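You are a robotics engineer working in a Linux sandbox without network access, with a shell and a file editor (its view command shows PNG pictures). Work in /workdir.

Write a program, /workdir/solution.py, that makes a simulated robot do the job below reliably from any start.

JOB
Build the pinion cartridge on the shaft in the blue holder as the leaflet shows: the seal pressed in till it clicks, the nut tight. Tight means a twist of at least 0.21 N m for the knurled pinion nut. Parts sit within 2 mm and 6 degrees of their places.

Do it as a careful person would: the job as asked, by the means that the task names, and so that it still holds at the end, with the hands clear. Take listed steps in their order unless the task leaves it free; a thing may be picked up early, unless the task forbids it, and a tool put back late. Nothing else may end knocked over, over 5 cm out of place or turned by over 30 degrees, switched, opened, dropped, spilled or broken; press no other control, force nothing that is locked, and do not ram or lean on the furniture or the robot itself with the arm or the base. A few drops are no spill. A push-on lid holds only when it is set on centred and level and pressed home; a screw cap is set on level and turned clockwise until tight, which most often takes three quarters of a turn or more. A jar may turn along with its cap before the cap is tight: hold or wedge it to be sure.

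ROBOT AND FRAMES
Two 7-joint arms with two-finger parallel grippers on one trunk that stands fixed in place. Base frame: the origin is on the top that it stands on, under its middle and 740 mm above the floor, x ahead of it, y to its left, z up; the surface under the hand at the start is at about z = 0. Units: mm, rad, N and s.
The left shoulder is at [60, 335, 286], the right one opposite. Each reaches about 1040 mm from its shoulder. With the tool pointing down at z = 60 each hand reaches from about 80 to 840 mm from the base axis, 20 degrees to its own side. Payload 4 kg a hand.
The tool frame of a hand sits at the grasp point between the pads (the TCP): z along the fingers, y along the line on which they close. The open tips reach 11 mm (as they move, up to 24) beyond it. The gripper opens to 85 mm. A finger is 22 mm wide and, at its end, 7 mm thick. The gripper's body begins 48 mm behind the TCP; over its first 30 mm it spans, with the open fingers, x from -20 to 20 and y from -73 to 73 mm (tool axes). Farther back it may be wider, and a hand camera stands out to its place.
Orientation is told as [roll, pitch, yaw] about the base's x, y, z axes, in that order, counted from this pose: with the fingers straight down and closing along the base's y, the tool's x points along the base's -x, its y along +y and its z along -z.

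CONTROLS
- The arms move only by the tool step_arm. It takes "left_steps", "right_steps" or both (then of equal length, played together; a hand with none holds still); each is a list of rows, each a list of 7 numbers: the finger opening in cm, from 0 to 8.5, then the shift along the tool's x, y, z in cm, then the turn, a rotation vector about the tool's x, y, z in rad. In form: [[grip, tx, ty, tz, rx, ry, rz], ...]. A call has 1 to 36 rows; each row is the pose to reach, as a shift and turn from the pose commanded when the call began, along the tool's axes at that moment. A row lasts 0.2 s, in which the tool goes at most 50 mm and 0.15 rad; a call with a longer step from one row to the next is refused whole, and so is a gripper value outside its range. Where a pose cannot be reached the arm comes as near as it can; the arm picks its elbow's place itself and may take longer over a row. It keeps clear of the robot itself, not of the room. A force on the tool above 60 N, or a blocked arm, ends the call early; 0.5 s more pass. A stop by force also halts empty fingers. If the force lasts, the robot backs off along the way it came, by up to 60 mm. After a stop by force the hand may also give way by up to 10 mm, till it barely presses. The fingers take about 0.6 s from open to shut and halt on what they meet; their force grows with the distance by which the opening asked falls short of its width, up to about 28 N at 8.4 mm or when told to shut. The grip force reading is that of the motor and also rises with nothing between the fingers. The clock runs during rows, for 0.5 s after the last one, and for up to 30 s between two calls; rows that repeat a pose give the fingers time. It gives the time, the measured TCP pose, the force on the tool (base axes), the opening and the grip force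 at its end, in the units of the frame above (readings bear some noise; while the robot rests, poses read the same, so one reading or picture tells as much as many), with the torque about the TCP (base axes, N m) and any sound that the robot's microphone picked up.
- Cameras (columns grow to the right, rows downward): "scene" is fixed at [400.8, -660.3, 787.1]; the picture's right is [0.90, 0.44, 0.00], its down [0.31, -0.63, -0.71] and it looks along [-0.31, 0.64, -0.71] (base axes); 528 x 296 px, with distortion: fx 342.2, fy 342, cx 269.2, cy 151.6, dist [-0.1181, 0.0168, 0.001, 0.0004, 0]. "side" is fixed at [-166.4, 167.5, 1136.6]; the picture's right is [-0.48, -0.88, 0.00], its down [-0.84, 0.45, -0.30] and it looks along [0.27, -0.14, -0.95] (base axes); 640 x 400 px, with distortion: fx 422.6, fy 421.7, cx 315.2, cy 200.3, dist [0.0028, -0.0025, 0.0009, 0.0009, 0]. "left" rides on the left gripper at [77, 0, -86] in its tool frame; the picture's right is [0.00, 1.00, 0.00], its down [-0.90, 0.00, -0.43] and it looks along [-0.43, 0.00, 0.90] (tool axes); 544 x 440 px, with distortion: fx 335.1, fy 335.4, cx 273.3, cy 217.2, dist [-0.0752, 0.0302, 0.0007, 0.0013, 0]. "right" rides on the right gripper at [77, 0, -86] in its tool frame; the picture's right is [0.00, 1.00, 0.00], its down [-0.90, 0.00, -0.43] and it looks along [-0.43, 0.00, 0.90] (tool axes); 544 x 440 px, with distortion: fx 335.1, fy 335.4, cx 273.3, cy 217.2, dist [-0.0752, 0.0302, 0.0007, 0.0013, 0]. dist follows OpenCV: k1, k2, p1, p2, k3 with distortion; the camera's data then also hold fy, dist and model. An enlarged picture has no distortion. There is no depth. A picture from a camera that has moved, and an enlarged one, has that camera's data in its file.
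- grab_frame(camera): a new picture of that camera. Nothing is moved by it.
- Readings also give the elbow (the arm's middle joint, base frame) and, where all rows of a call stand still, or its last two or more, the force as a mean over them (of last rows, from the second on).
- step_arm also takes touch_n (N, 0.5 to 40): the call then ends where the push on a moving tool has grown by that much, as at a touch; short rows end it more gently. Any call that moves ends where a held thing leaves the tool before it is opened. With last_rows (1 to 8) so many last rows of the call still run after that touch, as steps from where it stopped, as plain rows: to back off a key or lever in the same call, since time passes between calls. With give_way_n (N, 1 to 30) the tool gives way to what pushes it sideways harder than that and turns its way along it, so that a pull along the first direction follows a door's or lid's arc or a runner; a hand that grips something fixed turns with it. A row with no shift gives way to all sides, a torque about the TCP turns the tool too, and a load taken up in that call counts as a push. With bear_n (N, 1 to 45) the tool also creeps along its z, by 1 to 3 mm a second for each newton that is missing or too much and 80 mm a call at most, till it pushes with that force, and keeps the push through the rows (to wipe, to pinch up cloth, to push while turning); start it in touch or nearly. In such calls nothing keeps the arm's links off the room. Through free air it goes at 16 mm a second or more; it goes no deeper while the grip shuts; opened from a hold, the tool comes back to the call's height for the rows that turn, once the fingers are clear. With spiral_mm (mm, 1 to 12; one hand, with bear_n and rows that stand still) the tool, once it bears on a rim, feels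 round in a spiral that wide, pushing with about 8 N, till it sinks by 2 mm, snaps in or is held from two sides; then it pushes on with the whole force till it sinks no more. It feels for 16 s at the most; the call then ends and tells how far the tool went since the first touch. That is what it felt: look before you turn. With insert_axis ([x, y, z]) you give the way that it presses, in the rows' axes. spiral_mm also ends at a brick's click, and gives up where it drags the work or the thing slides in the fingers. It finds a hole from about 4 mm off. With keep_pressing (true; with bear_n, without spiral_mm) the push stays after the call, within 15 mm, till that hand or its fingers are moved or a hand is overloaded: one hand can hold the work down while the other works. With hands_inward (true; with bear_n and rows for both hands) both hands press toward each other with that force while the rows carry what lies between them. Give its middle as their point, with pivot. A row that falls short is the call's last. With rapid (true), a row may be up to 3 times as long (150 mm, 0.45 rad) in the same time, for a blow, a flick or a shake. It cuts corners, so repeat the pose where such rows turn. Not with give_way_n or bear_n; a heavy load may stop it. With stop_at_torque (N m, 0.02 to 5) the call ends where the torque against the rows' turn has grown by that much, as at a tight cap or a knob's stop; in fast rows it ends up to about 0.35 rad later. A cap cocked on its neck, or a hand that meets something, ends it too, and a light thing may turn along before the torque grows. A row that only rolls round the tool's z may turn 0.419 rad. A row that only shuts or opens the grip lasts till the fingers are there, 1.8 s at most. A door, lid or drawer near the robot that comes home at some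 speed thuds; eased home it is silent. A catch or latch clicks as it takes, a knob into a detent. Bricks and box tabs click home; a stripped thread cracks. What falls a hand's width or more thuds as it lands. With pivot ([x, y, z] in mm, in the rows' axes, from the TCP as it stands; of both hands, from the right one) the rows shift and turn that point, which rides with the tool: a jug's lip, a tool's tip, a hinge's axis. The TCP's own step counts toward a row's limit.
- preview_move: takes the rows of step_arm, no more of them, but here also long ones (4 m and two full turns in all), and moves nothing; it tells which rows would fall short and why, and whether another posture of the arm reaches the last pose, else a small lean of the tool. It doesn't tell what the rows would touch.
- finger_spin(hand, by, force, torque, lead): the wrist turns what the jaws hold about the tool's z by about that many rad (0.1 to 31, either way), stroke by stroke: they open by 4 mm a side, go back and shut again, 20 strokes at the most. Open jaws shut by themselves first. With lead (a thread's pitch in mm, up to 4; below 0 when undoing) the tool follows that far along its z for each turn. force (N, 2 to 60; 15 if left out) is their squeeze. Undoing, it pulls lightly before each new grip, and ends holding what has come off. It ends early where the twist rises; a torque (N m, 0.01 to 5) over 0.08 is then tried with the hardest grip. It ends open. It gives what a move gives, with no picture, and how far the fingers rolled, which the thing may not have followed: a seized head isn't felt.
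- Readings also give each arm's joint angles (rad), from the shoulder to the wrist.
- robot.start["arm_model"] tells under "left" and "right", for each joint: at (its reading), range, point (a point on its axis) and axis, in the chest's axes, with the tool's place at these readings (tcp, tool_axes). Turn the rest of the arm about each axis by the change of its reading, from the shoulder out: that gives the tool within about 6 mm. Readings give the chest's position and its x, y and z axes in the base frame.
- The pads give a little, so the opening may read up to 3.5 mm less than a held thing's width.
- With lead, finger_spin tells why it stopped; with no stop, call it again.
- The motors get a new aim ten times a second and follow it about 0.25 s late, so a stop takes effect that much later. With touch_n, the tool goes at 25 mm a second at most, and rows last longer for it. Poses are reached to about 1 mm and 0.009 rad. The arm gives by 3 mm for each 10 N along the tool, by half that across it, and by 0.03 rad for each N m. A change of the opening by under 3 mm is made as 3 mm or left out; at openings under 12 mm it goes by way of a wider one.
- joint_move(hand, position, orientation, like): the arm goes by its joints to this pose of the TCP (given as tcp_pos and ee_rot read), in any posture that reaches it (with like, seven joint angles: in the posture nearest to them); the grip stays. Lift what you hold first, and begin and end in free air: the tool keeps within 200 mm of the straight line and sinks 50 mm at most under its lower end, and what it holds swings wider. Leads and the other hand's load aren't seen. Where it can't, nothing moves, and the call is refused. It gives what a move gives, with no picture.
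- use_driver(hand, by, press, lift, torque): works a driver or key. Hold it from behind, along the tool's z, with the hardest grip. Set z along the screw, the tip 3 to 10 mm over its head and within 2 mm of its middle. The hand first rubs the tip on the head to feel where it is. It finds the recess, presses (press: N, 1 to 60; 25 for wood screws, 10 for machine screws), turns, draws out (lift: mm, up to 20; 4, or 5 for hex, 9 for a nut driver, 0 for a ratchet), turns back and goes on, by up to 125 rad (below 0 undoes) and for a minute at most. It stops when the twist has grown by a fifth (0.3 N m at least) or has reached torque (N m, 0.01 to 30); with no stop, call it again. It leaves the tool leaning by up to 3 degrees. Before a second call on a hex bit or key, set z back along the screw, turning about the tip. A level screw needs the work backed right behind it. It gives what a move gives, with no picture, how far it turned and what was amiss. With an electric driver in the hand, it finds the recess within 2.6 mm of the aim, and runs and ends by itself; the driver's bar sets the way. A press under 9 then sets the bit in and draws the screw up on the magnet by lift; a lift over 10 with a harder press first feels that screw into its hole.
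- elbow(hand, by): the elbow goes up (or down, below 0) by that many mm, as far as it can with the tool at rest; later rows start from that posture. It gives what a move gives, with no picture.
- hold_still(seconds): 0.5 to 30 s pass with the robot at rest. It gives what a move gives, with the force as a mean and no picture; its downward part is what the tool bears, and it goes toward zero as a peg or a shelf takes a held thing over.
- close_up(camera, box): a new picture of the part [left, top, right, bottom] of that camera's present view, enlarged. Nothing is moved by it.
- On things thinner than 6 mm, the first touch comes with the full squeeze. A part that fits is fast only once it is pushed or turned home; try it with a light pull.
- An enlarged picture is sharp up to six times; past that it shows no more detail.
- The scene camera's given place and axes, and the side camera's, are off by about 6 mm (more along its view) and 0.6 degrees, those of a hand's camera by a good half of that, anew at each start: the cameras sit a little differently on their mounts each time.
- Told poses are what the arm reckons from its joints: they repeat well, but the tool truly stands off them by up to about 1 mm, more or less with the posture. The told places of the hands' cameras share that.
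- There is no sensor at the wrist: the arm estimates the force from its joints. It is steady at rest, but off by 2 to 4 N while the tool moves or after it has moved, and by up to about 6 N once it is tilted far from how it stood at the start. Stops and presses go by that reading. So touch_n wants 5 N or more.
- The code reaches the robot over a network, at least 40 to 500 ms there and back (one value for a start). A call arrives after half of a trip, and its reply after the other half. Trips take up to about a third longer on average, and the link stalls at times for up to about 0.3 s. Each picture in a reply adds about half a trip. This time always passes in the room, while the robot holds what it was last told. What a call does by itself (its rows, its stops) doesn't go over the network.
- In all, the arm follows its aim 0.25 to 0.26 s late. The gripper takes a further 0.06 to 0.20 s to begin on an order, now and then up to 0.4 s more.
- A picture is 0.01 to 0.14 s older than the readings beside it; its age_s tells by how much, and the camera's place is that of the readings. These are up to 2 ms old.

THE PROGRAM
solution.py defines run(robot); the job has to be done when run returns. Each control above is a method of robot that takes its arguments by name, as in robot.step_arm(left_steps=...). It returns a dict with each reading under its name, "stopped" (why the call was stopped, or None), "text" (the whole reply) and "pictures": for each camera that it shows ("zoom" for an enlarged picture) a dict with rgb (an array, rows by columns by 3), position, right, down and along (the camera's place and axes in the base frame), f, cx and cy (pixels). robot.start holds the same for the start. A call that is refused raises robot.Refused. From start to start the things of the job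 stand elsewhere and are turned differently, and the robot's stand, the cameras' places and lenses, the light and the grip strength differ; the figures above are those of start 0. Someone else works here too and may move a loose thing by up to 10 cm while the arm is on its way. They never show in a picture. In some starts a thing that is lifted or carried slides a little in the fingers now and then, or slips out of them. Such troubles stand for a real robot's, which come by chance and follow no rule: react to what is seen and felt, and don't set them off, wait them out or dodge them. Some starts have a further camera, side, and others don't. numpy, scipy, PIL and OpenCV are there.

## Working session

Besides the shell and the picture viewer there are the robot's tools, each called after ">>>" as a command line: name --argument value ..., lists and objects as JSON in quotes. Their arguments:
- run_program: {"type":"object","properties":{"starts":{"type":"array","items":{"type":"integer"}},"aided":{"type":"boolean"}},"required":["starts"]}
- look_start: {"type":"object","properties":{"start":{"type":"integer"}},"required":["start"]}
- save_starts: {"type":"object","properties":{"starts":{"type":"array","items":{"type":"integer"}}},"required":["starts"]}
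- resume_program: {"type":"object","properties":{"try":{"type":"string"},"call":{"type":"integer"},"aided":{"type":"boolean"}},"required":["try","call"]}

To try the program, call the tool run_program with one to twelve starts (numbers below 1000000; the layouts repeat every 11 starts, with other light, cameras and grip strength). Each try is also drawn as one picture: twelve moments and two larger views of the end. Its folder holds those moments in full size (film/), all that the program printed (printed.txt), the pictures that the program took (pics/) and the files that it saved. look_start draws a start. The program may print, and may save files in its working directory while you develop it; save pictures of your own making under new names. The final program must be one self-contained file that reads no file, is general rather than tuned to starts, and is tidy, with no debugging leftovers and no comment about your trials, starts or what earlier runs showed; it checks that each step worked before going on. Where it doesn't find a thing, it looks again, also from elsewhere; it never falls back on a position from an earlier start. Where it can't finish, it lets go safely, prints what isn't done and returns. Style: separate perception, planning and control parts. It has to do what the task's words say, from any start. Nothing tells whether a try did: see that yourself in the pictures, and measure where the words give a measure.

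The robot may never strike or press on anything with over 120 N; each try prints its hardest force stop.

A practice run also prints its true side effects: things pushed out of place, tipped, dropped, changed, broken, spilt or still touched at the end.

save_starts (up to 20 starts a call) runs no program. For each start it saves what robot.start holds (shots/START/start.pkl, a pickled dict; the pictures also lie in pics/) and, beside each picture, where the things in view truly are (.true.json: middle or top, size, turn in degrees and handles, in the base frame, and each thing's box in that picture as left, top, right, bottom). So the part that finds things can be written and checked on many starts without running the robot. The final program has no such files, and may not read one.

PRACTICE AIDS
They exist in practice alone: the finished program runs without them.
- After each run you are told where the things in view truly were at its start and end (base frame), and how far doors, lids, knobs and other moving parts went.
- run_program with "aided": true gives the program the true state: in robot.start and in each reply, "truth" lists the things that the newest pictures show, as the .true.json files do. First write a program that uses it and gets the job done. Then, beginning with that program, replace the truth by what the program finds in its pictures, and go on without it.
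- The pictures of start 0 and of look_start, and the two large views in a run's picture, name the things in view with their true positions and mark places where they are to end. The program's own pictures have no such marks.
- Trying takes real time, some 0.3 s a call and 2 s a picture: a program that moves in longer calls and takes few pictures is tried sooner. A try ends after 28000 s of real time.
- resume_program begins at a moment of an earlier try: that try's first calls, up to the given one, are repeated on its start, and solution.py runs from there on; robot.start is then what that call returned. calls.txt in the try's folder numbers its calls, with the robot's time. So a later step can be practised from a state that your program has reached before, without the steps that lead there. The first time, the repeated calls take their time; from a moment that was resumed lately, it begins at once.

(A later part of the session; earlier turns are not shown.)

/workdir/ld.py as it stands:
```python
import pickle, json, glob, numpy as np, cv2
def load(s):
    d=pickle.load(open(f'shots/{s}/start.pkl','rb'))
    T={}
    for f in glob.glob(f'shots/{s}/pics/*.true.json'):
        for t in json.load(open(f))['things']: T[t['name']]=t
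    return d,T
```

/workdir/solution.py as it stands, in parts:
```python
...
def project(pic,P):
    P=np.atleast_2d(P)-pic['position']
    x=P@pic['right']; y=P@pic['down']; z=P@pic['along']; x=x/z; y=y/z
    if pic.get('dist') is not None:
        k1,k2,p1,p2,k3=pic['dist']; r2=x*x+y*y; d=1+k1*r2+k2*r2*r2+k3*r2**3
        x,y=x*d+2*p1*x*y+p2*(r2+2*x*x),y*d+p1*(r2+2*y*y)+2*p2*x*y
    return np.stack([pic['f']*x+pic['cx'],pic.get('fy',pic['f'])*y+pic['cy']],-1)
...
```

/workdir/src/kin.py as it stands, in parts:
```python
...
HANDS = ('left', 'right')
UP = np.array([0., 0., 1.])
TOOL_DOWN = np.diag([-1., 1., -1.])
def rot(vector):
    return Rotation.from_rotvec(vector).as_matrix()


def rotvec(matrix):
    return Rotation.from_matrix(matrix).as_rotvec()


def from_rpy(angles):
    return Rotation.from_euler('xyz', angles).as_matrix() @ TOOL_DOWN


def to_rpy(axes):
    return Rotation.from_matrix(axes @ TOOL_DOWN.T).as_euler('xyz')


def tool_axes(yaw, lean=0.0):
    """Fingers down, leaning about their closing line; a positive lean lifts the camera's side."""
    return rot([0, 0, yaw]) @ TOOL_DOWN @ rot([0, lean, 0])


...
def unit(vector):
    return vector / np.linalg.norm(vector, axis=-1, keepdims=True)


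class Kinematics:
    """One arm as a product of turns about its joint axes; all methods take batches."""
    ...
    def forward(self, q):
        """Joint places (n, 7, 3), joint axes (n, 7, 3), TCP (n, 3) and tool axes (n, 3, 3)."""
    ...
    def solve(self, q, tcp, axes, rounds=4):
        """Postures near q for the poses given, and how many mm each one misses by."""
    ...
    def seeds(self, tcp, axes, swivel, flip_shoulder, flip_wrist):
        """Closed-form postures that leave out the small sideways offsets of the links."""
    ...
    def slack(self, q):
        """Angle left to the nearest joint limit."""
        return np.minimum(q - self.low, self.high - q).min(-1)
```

View /workdir/m.png

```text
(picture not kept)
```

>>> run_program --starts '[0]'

```text
start 0: the program ran to its end; ended at 93 s after 55 calls; force stops 0; side effects: none; picture: runs/008_start0/film.png
truly, at the start (base frame, mm): brass depth shim middle [57.0, 237.0, 16.0], turned -101.0 degrees; large bearing cone middle [201.0, 56.0, 8.0], turned -56.0 degrees; large bearing cup middle [142.0, 145.0, 7.0], turned -68.0 degrees; black spacer sleeve middle [163.0, 240.0, 11.0], turned -126.0 degrees; red bearing cage middle [319.0, 92.0, 30.0], turned -87.0 degrees; small bearing cup middle [164.0, -121.0, 6.0], turned -93.0 degrees; small bearing cone middle [151.0, -262.0, 8.0], turned -102.0 degrees; black oil slinger middle [45.0, 176.0, 16.0], turned -101.0 degrees; splined drive flange middle [255.0, -227.0, 13.0], turned -62.0 degrees; pinion washer middle [33.0, 119.0, 17.0], turned -101.0 degrees; green oil seal middle [90.0, -81.0, 6.0], turned -75.0 degrees; knurled pinion nut middle [158.0, -329.0, 8.0], turned -62.0 degrees; pinion leaflet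 middle [514.0, -67.0, 133.0], turned -84.0 degrees; pinion shaft middle [180.0, -30.0, 70.0], turned -90.0 degrees; white tray middle [305.0, 585.0, 13.0], turned -90.0 degrees
truly, at the end (base frame, mm): brass depth shim middle [57.0, 237.0, 16.0], turned -101.0 degrees; large bearing cone middle [201.0, 56.0, 8.0], turned -56.0 degrees; large bearing cup middle [142.0, 145.0, 7.0], turned -68.0 degrees; black spacer sleeve middle [163.0, 240.0, 11.0], turned -126.0 degrees; red bearing cage middle [319.0, 92.0, 30.0], turned -87.0 degrees; small bearing cup middle [164.0, -121.0, 6.0], turned -93.0 degrees; small bearing cone middle [151.0, -262.0, 8.0], turned -102.0 degrees; black oil slinger middle [45.0, 176.0, 16.0], turned -101.0 degrees; splined drive flange middle [255.0, -227.0, 13.0], turned -62.0 degrees; pinion washer middle [33.0, 119.0, 17.0], turned -101.0 degrees; green oil seal middle [90.0, -81.0, 6.0], turned -75.0 degrees; knurled pinion nut middle [158.0, -329.0, 8.0], turned -62.0 degrees; pinion shaft middle [180.0, -30.0, 70.0], turned -90.0 degrees; pinion leaflet middle [514.0, -67.0, 133.0], turned -84.0 degrees; shim board middle [45.0, 176.0, 8.0], turned -101.0 degrees; white tray middle [305.0, 585.0, 13.0], turned -90.0 degrees
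```

```bash
cd /workdir; R=$(ls -d runs/* | tail -1); grep -v '^$' $R/log.txt | grep -v -E "^(left|chest)" | cut -c1-230
```

```text
jm [ 0.84  0.23  0.    1.9  -0.    1.01 -2.41] 14.4 err [0.  0.1 0.2] [ 0. -2.  5.] z 220.2 F [-0.8, 0.7, -0.9] Mz -0.1 w 85.1 q [ 0.87  0.22  0.03  1.9  -0.01  1.01 -2.4 ] None
hold 15.9 err [0.  0.1 0.1] [-2. -2.  5.] z 220.1 F [-0.4, 0.7, -1.0] Mz -0.1 w 85.1 q [ 0.87  0.22  0.03  1.9  -0.01  1.01 -2.4 ] None
rel [0.3 0.  0. ] 16.7 err [-0.3  0.   0.1] [-2. -2.  5.] z 220.1 F [-0.5, 0.6, -0.8] Mz -0.1 w 85.1 q [ 0.87  0.22  0.03  1.9  -0.01  1.01 -2.4 ] None
rel [0.3 0.  0. ] 17.5 err [-0.6  0.   0.1] [-2. -2.  5.] z 220.1 F [-0.4, 0.5, -0.9] Mz -0.11 w 85.1 q [ 0.87  0.22  0.03  1.9  -0.01  1.01 -2.4 ] None
rel [0.3 0.  0. ] 18.3 err [0.1 0.7 0.2] [-2. -0.  5.] z 220.2 F [-1.0, 0.5, -0.9] Mz -0.13 w 85.1 q [ 0.87  0.23  0.03  1.9  -0.01  1.02 -2.4 ] None
rel [-0.3  0.   0. ] 19.1 err [0.3 0.7 0.2] [-2. -0.  5.] z 220.2 F [-0.9, 0.5, -1.0] Mz -0.13 w 85.1 q [ 0.87  0.23  0.03  1.9  -0.01  1.01 -2.4 ] None
rel [-0.3  0.   0. ] 19.9 err [-0.4  0.1  0.2] [-2. -2.  5.] z 220.2 F [-1.1, 0.1, -0.8] Mz -0.11 w 85.1 q [ 0.87  0.22  0.03  1.9  -0.01  1.01 -2.4 ] None
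rel [0.  0.3 0. ] 20.6 err [-0.4 -0.2  0.3] [-2. -2.  5.] z 220.3 F [-1.0, 0.1, -0.6] Mz -0.12 w 85.1 q [ 0.87  0.22  0.03  1.9  -0.01  1.01 -2.4 ] None
rel [0.  0.3 0. ] 21.4 err [-0.4 -0.5  0.2] [-2. -2.  5.] z 220.2 F [-1.0, 0.1, -0.7] Mz -0.11 w 85.1 q [ 0.87  0.22  0.03  1.9  -0.01  1.01 -2.4 ] None
rel [ 0.  -0.3  0. ] 22.2 err [-0.4 -0.2  0.2] [-2. -2.  5.] z 220.2 F [-1.0, 0.2, -0.7] Mz -0.12 w 85.1 q [ 0.87  0.22  0.03  1.9  -0.01  1.01 -2.4 ] None
rel [  0.   0. -20.] 23.0 err [ 0.1  0.3 -0.2] [-2. -0.  5.] z 199.8 F [-2.0, -1.4, -0.8] Mz -0.03 w 85.1 q [ 0.87  0.26  0.03  1.94 -0.01  0.95 -2.4 ] None
rel [  0.   0. -20.] 23.8 err [-0.5 -0.1 -0.5] [-2. -0.  5.] z 179.5 F [-0.5, -0.6, -1.1] Mz -0.01 w 85.1 q [ 0.87  0.29  0.03  1.97 -0.01  0.88 -2.4 ] None
rel [  0.   0. -20.] 24.5 err [-0.2  0.2  0.3] [0. 0. 5.] z 160.3 F [-1.0, 0.8, -1.1] Mz 0.02 w 85.1 q [ 0.86  0.32  0.03  2.   -0.01  0.82 -2.4 ] None
rel [ 0.  0. 20.] 25.3 err [ 0.4  0.  -0.2] [ 0. -2.  5.] z 179.8 F [-1.8, 1.0, -1.0] Mz -0.04 w 85.1 q [ 0.87  0.29  0.03  1.98 -0.01  0.88 -2.4 ] None
rel [30.  0.  0.] 26.1 err [-0.2  0.4  0.2] [ 0.  0. -3.] z 180.2 F [-1.6, -0.9, -0.8] Mz -0.06 w 85.1 q [ 0.82  0.33  0.04  1.91 -0.02  0.9  -2.34] None
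rel [ 0. 30.  0.] 26.9 err [-0.2 -0.4 -0.2] [-3. -2. -1.] z 179.8 F [-0.1, -0.5, 1.0] Mz -0.07 w 85.1 q [ 0.87  0.37  0.04  1.84 -0.01  0.93 -2.4 ] None
rel [-30.   0.   0.] 27.7 err [ 0.1  0.1 -0.4] [-0. -4. -1.] z 179.6 F [-0.3, -1.2, 0.6] Mz -0.08 w 85.1 q [ 0.92  0.33  0.03  1.91 -0.01  0.9  -2.46] None
hold 29.2 err [ 0.5  0.1 -0.5] [-0. -2. -1.] z 179.5 F [0.0, -1.2, 0.7] Mz -0.08 w 85.1 q [ 0.92  0.33  0.03  1.9  -0.01  0.9  -2.45] None
jm [ 1.81  0.47  1.36  1.93 -0.5   1.16 -1.83] 33.4 err [ 0.  -0.5 -0.3] [-5.  2. -3.] z 219.7 F [-1.4, -1.4, -0.1] Mz -0.12 w 85.1 q [ 1.8   0.45  1.33  1.93 -0.48  1.15 -1.85] None
rel [   0.    0. -100.] 35.0 err [ 0.2 -0.1 -0.3] [-5.  0. -1.] z 119.7 F [-0.7, 0.0, 0.9] Mz -0.05 w 85.1 q [ 1.62  0.61  1.13  2.09 -0.72  0.91 -1.66] None
rel [  0.   0. 100.] 36.8 err [ 0.  -0.4  0.7] [-5. -3. -1.] z 220.7 F [-0.8, 0.5, -1.2] Mz -0.06 w 85.1 q [ 1.8   0.45  1.34  1.93 -0.48  1.15 -1.86] None
rel [   0.    0. -100.] 38.3 err [ 0.1 -0.8 -0.1] [-5.  0.  1.] z 119.9 F [-1.3, -1.4, 0.6] Mz 0.05 w 85.1 q [ 1.61  0.6   1.11  2.09 -0.7   0.9  -1.66] None
rel [  0.   0. -80.] 39.7 err [ 0.2 -0.9 -0.2] [-4.  2. -1.] z 39.8 F [-1.4, -0.9, -0.3] Mz -0.1 w 85.1 q [ 1.47  0.76  0.92  2.15 -0.96  0.72 -1.46] None
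rel [0. 0. 0.] 41.1 err [-0.2 -0.5  0.1] [-2.  2.  1.] z 40.1 F [-1.2, -1.0, -0.6] Mz -0.13 w 85.1 q [ 1.47  0.76  0.92  2.16 -0.96  0.72 -1.46] None
rel [  0.   0. -40.] 45.1 err [0.6 0.  9.9] [-2.  4.  1.] z 9.9 F [-1.1, -0.5, 1.0] Mz 0.06 w 85.1 q [ 1.41  0.81  0.83  2.17 -1.07  0.66 -1.38] stopped in row 17 (right hand): the force on the tool changed by as much as was asked
time_s: 45.1
right_tcp_pos: [300.6, -60.0, 9.9]
right_ee_rot: [0.004, 0.002, 1.571]
right_ft_force: [-1.1, -0.5, 1.0]
right_moment: [0.02, -0.3, 0.06]
right_gripper_width: 85.1
right_grip_force: 0.2
right_joint angles: [1.412, 0.813, 0.831, 2.166, -1.066, 0.661, -1.375]
right_elbow: [115.9, -25.9, 570.9]
right joints allow a turn about the tool's z of: [1.92, -6.283]
stopped in row 17 (right hand): the force on the tool changed by as much as was asked; the commanded pose now lies on the row's line, as far along as the tool got
hold 46.2 err [0.5 0.1 9.9] [0. 4. 1.] z 9.9 F [-1.4, -0.6, 0.7] Mz 0.06 w 85.1 q [ 1.41  0.81  0.83  2.17 -1.07  0.66 -1.38] None
rel [ 0.  0. 20.] 47.4 err [-0.5  0.5 10.1] [0. 2. 1.] z 30.1 F [-1.6, 0.0, -1.0] Mz -0.05 w 85.1 q [ 1.45  0.77  0.88  2.16 -0.99  0.7  -1.44] None
rel [0. 0. 0.] 49.0 err [ 0.5 -1.  -0.1] [0. 2. 1.] z 30.0 F [-1.7, 0.4, -0.9] Mz -0.02 w 70.3 q [ 1.45  0.77  0.88  2.16 -0.99  0.7  -1.43] None
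rel [  0.   0. -40.] 51.5 err [ 0.8 -0.7 25.1] [0. 4. 1.] z 15.2 F [-0.5, -1.8, 1.1] Mz -0.02 w 70.3 q [ 1.42  0.8   0.84  2.16 -1.04  0.67 -1.39] stopped in row 10 (right hand): the force on the tool changed by as much as was ask
hold 52.5 err [ 0.7 -0.6 25.1] [0. 2. 1.] z 15.2 F [-0.6, -1.7, 0.8] Mz -0.02 w 70.3 q [ 1.42  0.8   0.84  2.17 -1.04  0.67 -1.39] None
rel [ 0.  0. 20.] 53.5 err [ 0.6 -0.5 25.2] [0. 2. 1.] z 35.3 F [0.6, -0.8, 0.2] Mz -0.15 w 70.3 q [ 1.45  0.76  0.89  2.16 -0.97  0.7  -1.45] None
rel [0. 0. 0.] 55.1 err [-0.1 -0.1 -0.1] [0. 2. 1.] z 35.2 F [0.8, -0.9, 0.0] Mz -0.14 w 60.3 q [ 1.45  0.76  0.89  2.16 -0.97  0.7  -1.45] None
rel [  0.   0. -40.] 57.9 err [ 0.4  0.2 22.7] [0. 4. 1.] z 18.0 F [-0.1, -0.3, 0.8] Mz 0.1 w 60.3 q [ 1.42  0.79  0.84  2.16 -1.03  0.67 -1.4 ] stopped in row 11 (right hand): the force on the tool changed by as much as was asked
hold 58.9 err [ 0.3  0.3 22.7] [0. 2. 1.] z 18.0 F [-0.2, -0.5, 0.5] Mz 0.11 w 60.3 q [ 1.42  0.79  0.84  2.16 -1.03  0.67 -1.4 ] None
rel [ 0.  0. 20.] 59.9 err [-0.6  0.1 23.2] [2. 2. 1.] z 38.5 F [-0.1, -0.1, -0.2] Mz -0.06 w 60.3 q [ 1.46  0.75  0.89  2.16 -0.96  0.7  -1.46] None
rel [0. 0. 0.] 61.5 err [ 0.6 -0.8 -1.1] [2. 2. 1.] z 37.4 F [0.0, 0.2, -0.1] Mz -0.05 w 50.3 q [ 1.45  0.75  0.89  2.16 -0.96  0.7  -1.46] None
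rel [  0.   0. -40.] 64.3 err [ 0.8 -0.8 21.3] [0. 4. 1.] z 19.8 F [-1.1, -1.8, 0.9] Mz 0.04 w 50.3 q [ 1.42  0.78  0.84  2.16 -1.02  0.67 -1.41] stopped in row 11 (right hand): the force on the tool changed by as much as was aske
hold 65.4 err [ 0.3  0.1 21.8] [2. 2. 1.] z 20.3 F [-0.7, -1.0, 0.0] Mz 0.01 w 50.3 q [ 1.42  0.78  0.84  2.16 -1.02  0.66 -1.41] None
rel [ 0.  0. 20.] 66.4 err [ 0.1 -0.2 21.6] [2. 2. 1.] z 40.1 F [-1.1, -0.4, -1.4] Mz -0.05 w 50.3 q [ 1.45  0.74  0.89  2.16 -0.95  0.7  -1.47] None
rel [0. 0. 0.] 68.0 err [0.1 0.2 0.1] [2. 2. 1.] z 40.2 F [-0.9, -0.3, -1.4] Mz -0.04 w 40.3 q [ 1.45  0.74  0.89  2.16 -0.95  0.7  -1.47] None
rel [  0.   0. -40.] 70.9 err [ 0.7 -0.4 21.3] [2. 2. 1.] z 21.4 F [-1.4, 0.2, 0.5] Mz 0.05 w 40.3 q [ 1.41  0.78  0.83  2.16 -1.01  0.66 -1.42] stopped in row 12 (right hand): the force on the tool changed by as much as was asked
hold 72.0 err [ 0.6 -0.2 21.3] [2. 2. 1.] z 21.4 F [-1.5, 0.3, 0.1] Mz 0.05 w 40.3 q [ 1.41  0.78  0.83  2.17 -1.01  0.66 -1.42] None
rel [ 0.  0. 20.] 72.9 err [ 0.2 -0.5 21.8] [2. 2. 1.] z 41.9 F [-1.8, -1.3, -1.3] Mz -0.08 w 40.3 q [ 1.45  0.74  0.89  2.16 -0.94  0.7  -1.48] None
rel [0. 0. 0.] 74.5 err [-0.1  0.1  0.1] [2. 2. 1.] z 42.0 F [-2.0, -1.2, -1.7] Mz -0.06 w 30.3 q [ 1.45  0.74  0.89  2.16 -0.94  0.7  -1.48] None
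rel [  0.   0. -40.] 77.3 err [ 0.6  0.8 20.8] [2. 2. 1.] z 22.7 F [-0.8, -2.5, -0.1] Mz -0.09 w 30.3 q [ 1.41  0.77  0.83  2.16 -1.    0.66 -1.43] stopped in row 11 (right hand): the force on the tool changed by as much as was as
hold 78.4 err [ 0.5  0.9 20.8] [3. 2. 1.] z 22.7 F [-0.9, -2.5, -0.6] Mz -0.1 w 30.3 q [ 1.41  0.77  0.83  2.16 -1.    0.66 -1.43] None
rel [ 0.  0. 20.] 79.4 err [ 0.3  0.5 21.4] [3. 2. 1.] z 43.3 F [-0.9, -0.6, -0.5] Mz -0.12 w 30.3 q [ 1.45  0.73  0.88  2.16 -0.93  0.7  -1.48] None
rel [0. 0. 0.] 81.0 err [ 0.  -0.1 -0.1] [3. 2. 1.] z 43.2 F [-1.0, -0.7, -0.5] Mz -0.1 w 20.4 q [ 1.45  0.73  0.88  2.16 -0.93  0.7  -1.48] None
rel [  0.   0. -40.] 83.9 err [-0.1  0.1 19.8] [3. 2. 1.] z 23.1 F [-1.3, -1.6, 1.4] Mz -0.02 w 20.4 q [ 1.41  0.77  0.83  2.16 -1.    0.66 -1.43] stopped in row 12 (right hand): the force on the tool changed by as much as was ask
hold 84.9 err [ 0.   0.2 19.8] [3. 2. 1.] z 23.1 F [-1.2, -1.3, 0.9] Mz -0.03 w 20.4 q [ 1.41  0.77  0.83  2.16 -1.    0.66 -1.43] None
rel [ 0.  0. 20.] 85.9 err [-0.2  0.1 20. ] [3. 2. 1.] z 43.3 F [-1.0, -1.8, -0.8] Mz -0.12 w 20.4 q [ 1.45  0.73  0.88  2.16 -0.93  0.7  -1.49] None
rel [0. 0. 0.] 87.7 err [ 0.   0.  -0.2] [3. 2. 1.] z 43.1 F [-1.2, -2.0, -0.8] Mz -0.12 w 0.0 q [ 1.45  0.73  0.88  2.16 -0.93  0.7  -1.49] None
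rel [  0.   0. -40.] 90.7 err [ 0.4  0.2 19.8] [3. 2. 1.] z 23.1 F [-1.3, -0.3, 1.8] Mz 0.07 w 0.0 q [ 1.4   0.77  0.82  2.16 -0.99  0.65 -1.44] stopped in row 12 (right hand): the force on the tool changed by as much as was asked
hold 91.8 err [ 0.4  0.2 19.8] [3. 2. 1.] z 23.1 F [-1.0, -0.4, 1.1] Mz 0.08 w 0.0 q [ 1.4   0.77  0.82  2.16 -1.    0.65 -1.44] None
rel [ 0.  0. 20.] 92.8 err [-0.2 -0.9 19.7] [ 3. -0.  1.] z 43.0 F [-1.1, -0.1, -0.2] Mz -0.18 w 0.0 q [ 1.44  0.72  0.87  2.16 -0.92  0.69 -1.49] None
```

```bash
cd /workdir; cat > t5.py <<'E'
from ld import *; from base import *
from scipy.optimize import least_squares
def tri(obs):
    P=[(load(s)[0]['pictures'][c],np.array(u)) for s,c,u in obs]
    r=least_squares(lambda x: np.concatenate([project(p,x)[0]-u for p,u in P]),[0,0,600]); return r.x.round(),np.abs(r.fun).max().round(1)
print(tri([(7,'side',(398/1.5,62/1.5)),(4,'scene',(466/1.82,285/1.82)),(0,'side',(685/1.5,370/1.5))]))
print(tri([(7,'side',(408/1.5,15/1.5)),(4,'scene',(467/1.82,197/1.82)),(0,'side',(710/1.5,250/1.5))]))
E
python3 t5.py
cat > src/plan.py <<'E'
from dataclasses import dataclass
from scipy.sparse.csgraph import dijkstra
from kin import *

# Balls (x, y, z, radius) in the tool frame that enclose the wrist, the gripper's body and its cameras.
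HAND_BALLS = np.array([
    (0, 0, -310, 52), (0, 0, -265, 46), (0, 0, -220, 45), (0, 0, -175, 45), (0, 0, -135, 42),
    (0, 0, -105, 38), (0, 0, -72, 24), (64, -30, -148, 24), (64, 0, -148, 26), (64, 30, -148, 24),
    (85, 0, -97, 21), (58, 0, -112, 14), (-38, 0, -100, 27)], float)
# The trunk as upright posts (x, y, radius, bottom, top) and its leaning mast as balls.
TRUNK_POSTS = np.array([(0, 0, 52, 0, 65), (0, 0, 34, 0, 104), (44, 0, 30, 76, 104), (-42, 0, 30, 76, 104),
                        (-85, 0, 38, 76, 120)], float)
MAST_BALLS = np.vstack([np.linspace((0, 0, 110, 25), (-125, -85, 620, 28), 18), (-110, -100, 740, 85)])
CAMERA_PLACE = np.array([77., 0., -86.])
CAMERA_PITCH = np.radians(25.5)
PAD_HALF_WIDTH = 11.0
NO_POSTS = np.zeros((0, 5))


def tip_reach(opening):
    """How far the finger tips stand out beyond the TCP at this opening."""
    return np.interp(opening, [20, 30, 40, 50, 60, 70, 85], [24.1, 23.6, 22.5, 21.0, 19.0, 16.2, 11.0])


def hand_balls(opening, load=None):
    """The hand with its fingers at this opening, and a load (radius, depth below the tips) if any."""
    half, tip = opening / 2, tip_reach(opening)
    finger = np.array([(0, 26 + half / 2, -62, 24), (0, half + 13, tip - 46, 19)] + [
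        (x, half + y, tip - z, r) for x, y, z, r in
        ((-5, 5, 20, 9), (5, 5, 20, 9), (-6.5, 3.5, 6, 6), (6.5, 3.5, 6, 6))])
    balls = [HAND_BALLS, finger, finger * [1, -1, 1, 1]]
    if load is not None:
        radius, depth = load
        balls.append([((radius - 8) * np.cos(a), (radius - 8) * np.sin(a), tip + depth - 6, 10)
                      for a in np.arange(10) * np.pi / 5])
    return np.vstack(balls)


def post_gap(points, posts):
    """Distance of points (..., 3) from each upright post."""
    across = np.hypot(points[..., None, 0] - posts[:, 0], points[..., None, 1] - posts[:, 1]) - posts[:, 2]
    along = np.maximum(posts[:, 3] - points[..., None, 2], points[..., None, 2] - posts[:, 4])
    return np.hypot(np.maximum(across, 0), np.maximum(along, 0)) + np.minimum(np.maximum(across, along), 0)


def ball_gap(points, balls):
    square = (points ** 2).sum(-1)[..., None] - 2 * points @ balls[:, :3].T + (balls[:, :3] ** 2).sum(1)
    return np.sqrt(np.maximum(square, 0)) - balls[:, 3]


@dataclass
class Stance:
    """A way for one hand to do something: the tool's axes and a posture for each of its waypoints."""
    hand: str
    yaw: float
    lean: float
    points: np.ndarray
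    postures: np.ndarray
    cost: float

    @property
    def axes(self):
        return tool_axes(self.yaw, self.lean)


class Planner:
    """Chooses postures and joint paths that keep clear of the robot, the work and the room."""

    def __init__(self, start):
        self.arms = {h: Kinematics(start['arm_model'][h], start['chest position']) for h in HANDS}
        self.posture = {h: np.array(start[h + '_joint angles']) for h in HANDS}
        self.fixed_posts = np.vstack([TRUNK_POSTS] + [(*k.shoulder[:2], 48, 0, 290) for k in self.arms.values()])
        self.random = np.random.default_rng(0)
        self.things = NO_POSTS
        self.tower = NO_POSTS
        self.strip = np.array([0., 300.])
        self.room = np.array([[-60., -450.], [480., 450.]])
        for hand in HANDS:
            centres, radii = self.balls(hand, self.posture[hand], hand_balls(85))
            self.allow(centres[0, :, :2] - radii[:, None] - 30)
            self.allow(centres[0, :, :2] + radii[:, None] + 30)

    def allow(self, points):
        """Widen the floor area within which the arms may move."""
        points = np.vstack([self.room, points])
        self.room = np.array([points.min(0), points.max(0)])

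    def balls(self, hand, q, shape):
        places, _, tcp, axes = self.arms[hand].forward(q)
        share = np.linspace(0, 1, 7)[:, None]
        upper = places[:, 1, None] + share * (places[:, 3] - places[:, 1])[:, None]
        fore = places[:, 3, None] + share[1:-1] * (places[:, 5] - places[:, 3])[:, None]
        tool = tcp[:, None] + shape[:, :3] @ axes.transpose(0, 2, 1)
        radii = np.concatenate([[56, 52, 47, 47, 47, 47, 56, 50, 45, 45, 45, 48], shape[:, 3]])
        return np.concatenate([upper, fore, tool], 1), radii

    def body(self, hand, q):
        centres, radii = self.balls(hand, q, hand_balls(85))
        return np.column_stack([centres.reshape(-1, 3), np.tile(radii, len(centres))])

    def gap(self, hand, q, shape, posts, others=None, table=False):
        """Least clearance of each posture; others are further balls, such as the other arm."""
        centres, radii = self.balls(hand, q, shape)
        other = self.arms[HANDS[hand == 'left']]
        balls = np.vstack([MAST_BALLS, (*other.shoulder, 58)] + ([] if others is None else [others]))
        gaps = np.minimum(ball_gap(centres, balls).min(-1), (self.room[1] - centres[..., :2]).min(-1))
        gaps = np.minimum(gaps, (centres[..., :2] - self.room[0]).min(-1))
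        # The leaflet's stand may rise beyond the parts, on either side of the bench.
        beyond = np.maximum(centres[..., 0] - self.strip[1], self.strip[0] - centres[..., 0])
        gaps = np.minimum(gaps, np.maximum(0.45 * centres[..., 2] - 0.89 * beyond, centres[..., 2] - 270))
        low = slice(7, None)
        gaps[:, low] = np.minimum(gaps[:, low], post_gap(centres[:, low], np.vstack([self.fixed_posts, posts])).min(-1))
        own = np.linalg.norm(centres[:, 12:, None] - centres[:, None, :5], axis=-1) - radii[:5]
        gaps[:, 12:] = np.minimum(gaps[:, 12:], own.min(-1))
        if table:
            gaps = np.minimum(gaps, centres[..., 2])
        return (gaps - radii).min(1)

    def sees(self, eyes, targets, posts):
        """Whether the lines from the eyes to the targets pass the robot's fixed parts and these posts."""
        line = eyes[:, None] + np.linspace(0, 1, 25)[:, None] * (targets - eyes)[:, None]
        return np.minimum(post_gap(line, np.vstack([self.fixed_posts, posts])).min((1, 2)),
                          ball_gap(line, MAST_BALLS).min((1, 2)))

    def stances(self, hand, yaws, leans, waypoints, shape, posts, penalty=None):
        """Workable stances, cheapest first; waypoints(axes, leans) gives the TCP's path for each turn of the tool."""
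        kin = self.arms[hand]
        yaws, leans = (a.ravel() for a in np.meshgrid(yaws, leans))
        axes = rot(yaws[:, None] * UP) @ TOOL_DOWN @ rot(leans[:, None] * [0, 1, 0])
        points = waypoints(axes, leans)
        extra = np.zeros(len(yaws)) if penalty is None else penalty(points, axes, yaws, leans)
        pick, swivel, shoulder, wrist = (a.ravel() for a in np.meshgrid(
            np.flatnonzero(extra < 100), np.radians([0, -20, 20, -45, 45]), [0, 1], [0, 1]))
        reach = np.linalg.norm(points - kin.hand * axes[:, None, :, 2] - kin.shoulder, axis=-1)
        within = ((reach > 235) & (reach < kin.upper + kin.fore + 5)).all(1)[pick]
        if not within.any():
            return []
        pick, swivel = pick[within], swivel[within]
        q = kin.seeds(points[pick, 0], axes[pick], swivel, shoulder[within], wrist[within])
        keep = kin.slack(q) > -0.03
        pick, q, cost = pick[keep], q[keep, None], (extra[pick] + 1.2 * np.abs(swivel))[keep]
        gap = np.full(len(pick), np.inf)
        for k in range(points.shape[1]):
            if not len(pick):
                return []
            step, miss = kin.solve(q[:, -1], points[pick, k], axes[pick])
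            gap = np.minimum(gap, self.gap(hand, step, shape, posts))
            keep = (miss < 0.5) & (kin.slack(step) > 0.03) & (step[:, 3] > 0.25) & (gap > 2)
            q = np.concatenate([q, step[:, None]], 1)[keep]
            pick, cost, gap = pick[keep], cost[keep], gap[keep]
        q = q[:, 1:]
        cost = (cost + 8 * np.maximum(0.25 - kin.slack(q).min(1), 0) + 4 * np.maximum(0.7 - q[:, :, 3].min(1), 0)
                + 3 * np.maximum(1 - gap / 20, 0) ** 2 + 2 * np.maximum(0.25 - np.abs(q[:, :, 1::4]).min((1, 2)), 0)
                + 0.7 * (q[:, 0, 1] < 0) + 0.7 * (q[:, 0, 5] < 0))
        return [Stance(hand, yaws[pick[i]], leans[pick[i]], points[pick[i]], q[i], cost[i]) for i in np.argsort(cost)]

    @staticmethod
    def travel(a, b):
        change = np.abs(np.asarray(a) - b)
        return 0.3 * change.max(-1) + 0.15 * change.sum(-1)

    def route(self, hand, goal, shape, posts):
        """Postures whose straight joins lead clear from the present posture to the goal, or None."""
        kin, start = self.arms[hand], self.posture[hand]
        idle = HANDS[hand == 'left']
        others = self.body(idle, self.posture[idle])

        def gap(q):
            return self.gap(hand, q, shape, posts, others, table=True)
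        ends = np.array([start, goal])
        end_gaps = gap(ends)

        def passes(a, b, margin):
            line = np.linspace(a, b, int(np.abs(a - b).max() / 0.04) + 2)
            away = np.abs(line[:, None] - ends).max(-1)
            return (gap(line) >= np.minimum(margin, (end_gaps - 3 + 60 * away).min(1))).all()
        _, _, tcp, axes = kin.forward(ends)
        raised = np.vstack([kin.solve(ends, tcp + rise * UP, axes, 6)[0] for rise in (50, 110, 200)])
        for margin, count in ((25, 0), (25, 150), (12, 500)):
            drawn = start + self.random.random((count, 1)) * (goal - start)
            drawn += self.random.normal(0, 1, (count, 7)) * self.random.uniform(0.1, 0.7, (count, 1))
            nodes = np.vstack([raised, drawn])
            nodes = np.vstack([ends, nodes[(kin.slack(nodes) > 0.06) & (nodes[:, 3] > 0.25) & (gap(nodes) > margin)]])
            lengths, checked = self.travel(nodes[:, None], nodes) + 0.2, set()
            for _ in range(400):
                total, before = dijkstra(lengths, indices=0, return_predecessors=True)
                if np.isinf(total[1]):
                    break
                chain = [1]
                while chain[0]:
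                    chain.insert(0, before[chain[0]])
                for a, b in zip(chain, chain[1:]):
                    if (a, b) not in checked and not passes(nodes[a], nodes[b], margin):
                        lengths[a, b] = lengths[b, a] = np.inf
                        break
                    checked.add((a, b))
                else:
                    return self.split(hand, nodes[chain])
        return None

    def split(self, hand, nodes):
        """Cut the joins until the tool stays near the straight line between the ends of each."""
        legs = []
        for a, b in zip(nodes, nodes[1:]):
            tcp = self.arms[hand].forward(np.linspace(a, b, 11))[2]
            bulge = np.linalg.norm(tcp - np.linspace(tcp[0], tcp[-1], 11), axis=1).max()
            direct = bulge < 140 and tcp[:, 2].min() > min(tcp[0, 2], tcp[-1, 2]) - 30
            legs += [b] if direct else self.split(hand, [a, (a + b) / 2, b])
        return legs

    def rests(self, hand, busy):
        """Resting postures of a hand that leave room for the other arm's postures, best first."""
        kin = self.arms[hand]
        others = self.body(HANDS[hand == 'left'], busy)
        shapes = ((0.15, 1.65, 1.34), (-0.1, 1.45, 1.79), (0.35, 1.3, 1.49), (-0.15, 0.9, 1.9), (0.15, 0.4, 0.5))
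        now = self.posture[hand]
        q = np.array([now] + [(turn, a, 0, b, 0, c, np.clip(now[6], -2.6, 2.6))
                              for turn in np.radians(np.arange(-160, 161, 20)) for a, b, c in shapes])
        centres, radii = self.balls(hand, q, hand_balls(85))
        apart = (ball_gap(centres[:, 2:], others).min(-1) - radii[2:]).min(1)
        clear = self.gap(hand, q, hand_balls(85), np.vstack([self.things, self.tower]), table=True)
        clear[0] = np.inf
        cost = self.travel(q, now) + 6 * np.maximum(1 - apart / 110, 0) ** 2 + 0.5 * (np.arange(len(q)) > 0)
        return [q[i] for i in np.argsort(cost) if apart[i] > 12 and clear[i] > 20]
E
cat > src/control.py <<'E'
from plan import *


class Trouble(Exception):
    """A step did not work out; the caller may try it another way."""


class Arm:
    """Moves one hand in the base frame and keeps its latest readings."""

    def __init__(self, robot, planner, hand):
        self.robot, self.planner, self.hand = robot, planner, hand
        self.reading = robot.start
        self.aim, self.aim_axes = self.tcp, self.axes
        self.opening = min(self.width, 85.0)
        self.load = None

    @property
    def tcp(self):
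        return np.array(self.reading[self.hand + '_tcp_pos'], float)

    @property
    def axes(self):
        return from_rpy(self.reading[self.hand + '_ee_rot'])

    @property
    def width(self):
        return self.reading[self.hand + '_gripper_width']

    @property
    def force(self):
        return np.array(self.reading[self.hand + '_ft_force'], float)

    @property
    def moment(self):
        return np.array(self.reading[self.hand + '_moment'], float)

    def call(self, control, **arguments):
        try:
            self.reading = getattr(self.robot, control)(**arguments)
        except self.robot.Refused as refusal:
            raise Trouble(f'{control} was refused: {refusal}') from None
        for hand in HANDS:
            self.planner.posture[hand] = np.array(self.reading[hand + '_joint angles'])
        return self.reading['stopped']

    def rows(self, poses):
        back = self.aim_axes.T
        return [[float(v) for v in (self.opening / 10, *(back @ (tcp - self.aim) / 10), *rotvec(back @ axes))]
                for tcp, axes in poses]

    def follow(self, poses, **options):
        """Run through the poses, one a row; returns why it stopped early, or None."""
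        stopped = self.call('step_arm', **{self.hand + '_steps': self.rows(poses)}, **options)
        if stopped or 'bear_n' in options or np.linalg.norm(self.tcp - poses[-1][0]) > 3:
            line = poses[-1][0] - self.aim
            line = unit(line) if np.linalg.norm(line) > 0.5 else UP
            reached = self.aim + line * (line @ (self.tcp - self.aim))
            self.aim = reached if np.linalg.norm(reached - self.tcp) < 1.5 else self.tcp
            if np.linalg.norm(rotvec(self.aim_axes.T @ self.axes)) > 0.015:
                self.aim_axes = self.axes
        else:
            self.aim, self.aim_axes = poses[-1]
        return stopped

    def line(self, tcp, axes=None, speed=150.0, spin=0.6):
        """Poses along the straight line to a pose, at speed mm/s and spin rad/s."""
        turn = np.zeros(3) if axes is None else rotvec(axes @ self.aim_axes.T)
        count = max(np.linalg.norm(tcp - self.aim) / speed, np.linalg.norm(turn) / spin) / 0.2
        count = int(np.clip(np.ceil(count), 1, 36))
        return [(self.aim + (tcp - self.aim) * k / count, rot(turn * k / count) @ self.aim_axes)
                for k in range(1, count + 1)]

    def move(self, tcp, axes=None, speed=150.0, spin=0.6):
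        """A straight move through free air."""
        stopped = self.follow(self.line(tcp, axes, speed, spin))
        if stopped or np.linalg.norm(self.tcp - tcp) > 4:
            raise Trouble(f'the {self.hand} hand did not get to its aim: {stopped}')

    def rise(self, height, speed=120.0):
        """Go straight up to this height, or as far as the arm can."""
        if height > self.aim[2] + 1:
            self.follow(self.line(np.append(self.aim[:2], height), speed=speed))

    def feel(self, tcp, speed=12.0, push=6.0):
        """Go slowly toward a point; returns whether something was touched on the way."""
        return self.follow(self.line(tcp, speed=speed), touch_n=push) is not None

    def grip(self, opening):
        self.opening = float(np.clip(opening, 0, 85))
        self.follow([(self.aim, self.aim_axes)] * 2)

    def swing(self, posture):
        """Go by the joints to this posture."""
        _, _, tcp, axes = self.planner.arms[self.hand].forward(posture)
        stopped = self.call('joint_move', hand=self.hand, position=tcp[0].tolist(),
                            orientation=to_rpy(axes[0]).tolist(), like=posture.tolist())
        self.aim, self.aim_axes = (self.tcp, self.axes) if stopped else (tcp[0], axes[0])
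        if stopped or np.linalg.norm(self.tcp - tcp[0]) > 6:
            raise Trouble(f'the {self.hand} arm was stopped on its way: {stopped}')

    def travel(self, posture):
        """Find a clear way to the posture and take it."""
        planner, trouble = self.planner, Trouble(f'no clear way for the {self.hand} arm')
        if np.abs(posture - planner.posture[self.hand]).max() < 0.004:
            return
        legs = planner.route(self.hand, posture, hand_balls(self.width, self.load),
                             np.vstack([planner.things, planner.tower]))
        if legs is None:
            raise trouble
        for leg in legs:
            self.swing(leg)
E
cat > build.py <<'E'
import sys,re
def build(names,extra=''):
    imports=[];body=[]
    for n in names:
        t=open(f'src/{n}.py').read()
        lines=t.split('\n'); rest=[]
        for l in lines:
            if re.match(r'from (kin|plan|control|parts|vision|job|dbg) import',l): continue
            if re.match(r'(import|from) \S+',l):
                if l not in imports: imports.append(l)
            else: rest.append(l)
        body.append('\n'.join(rest).strip('\n'))
    return '\n'.join(imports)+'\n\n'+'\n\n\n'.join(body)+'\n'+extra
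if __name__=='__main__':
    open('solution.py','w').write(build(sys.argv[1:]))
E
```

```text
(array([-161.,    3.,  715.]), np.float64(5.1))
(array([-114.,   -9.,  818.]), np.float64(9.2))
```

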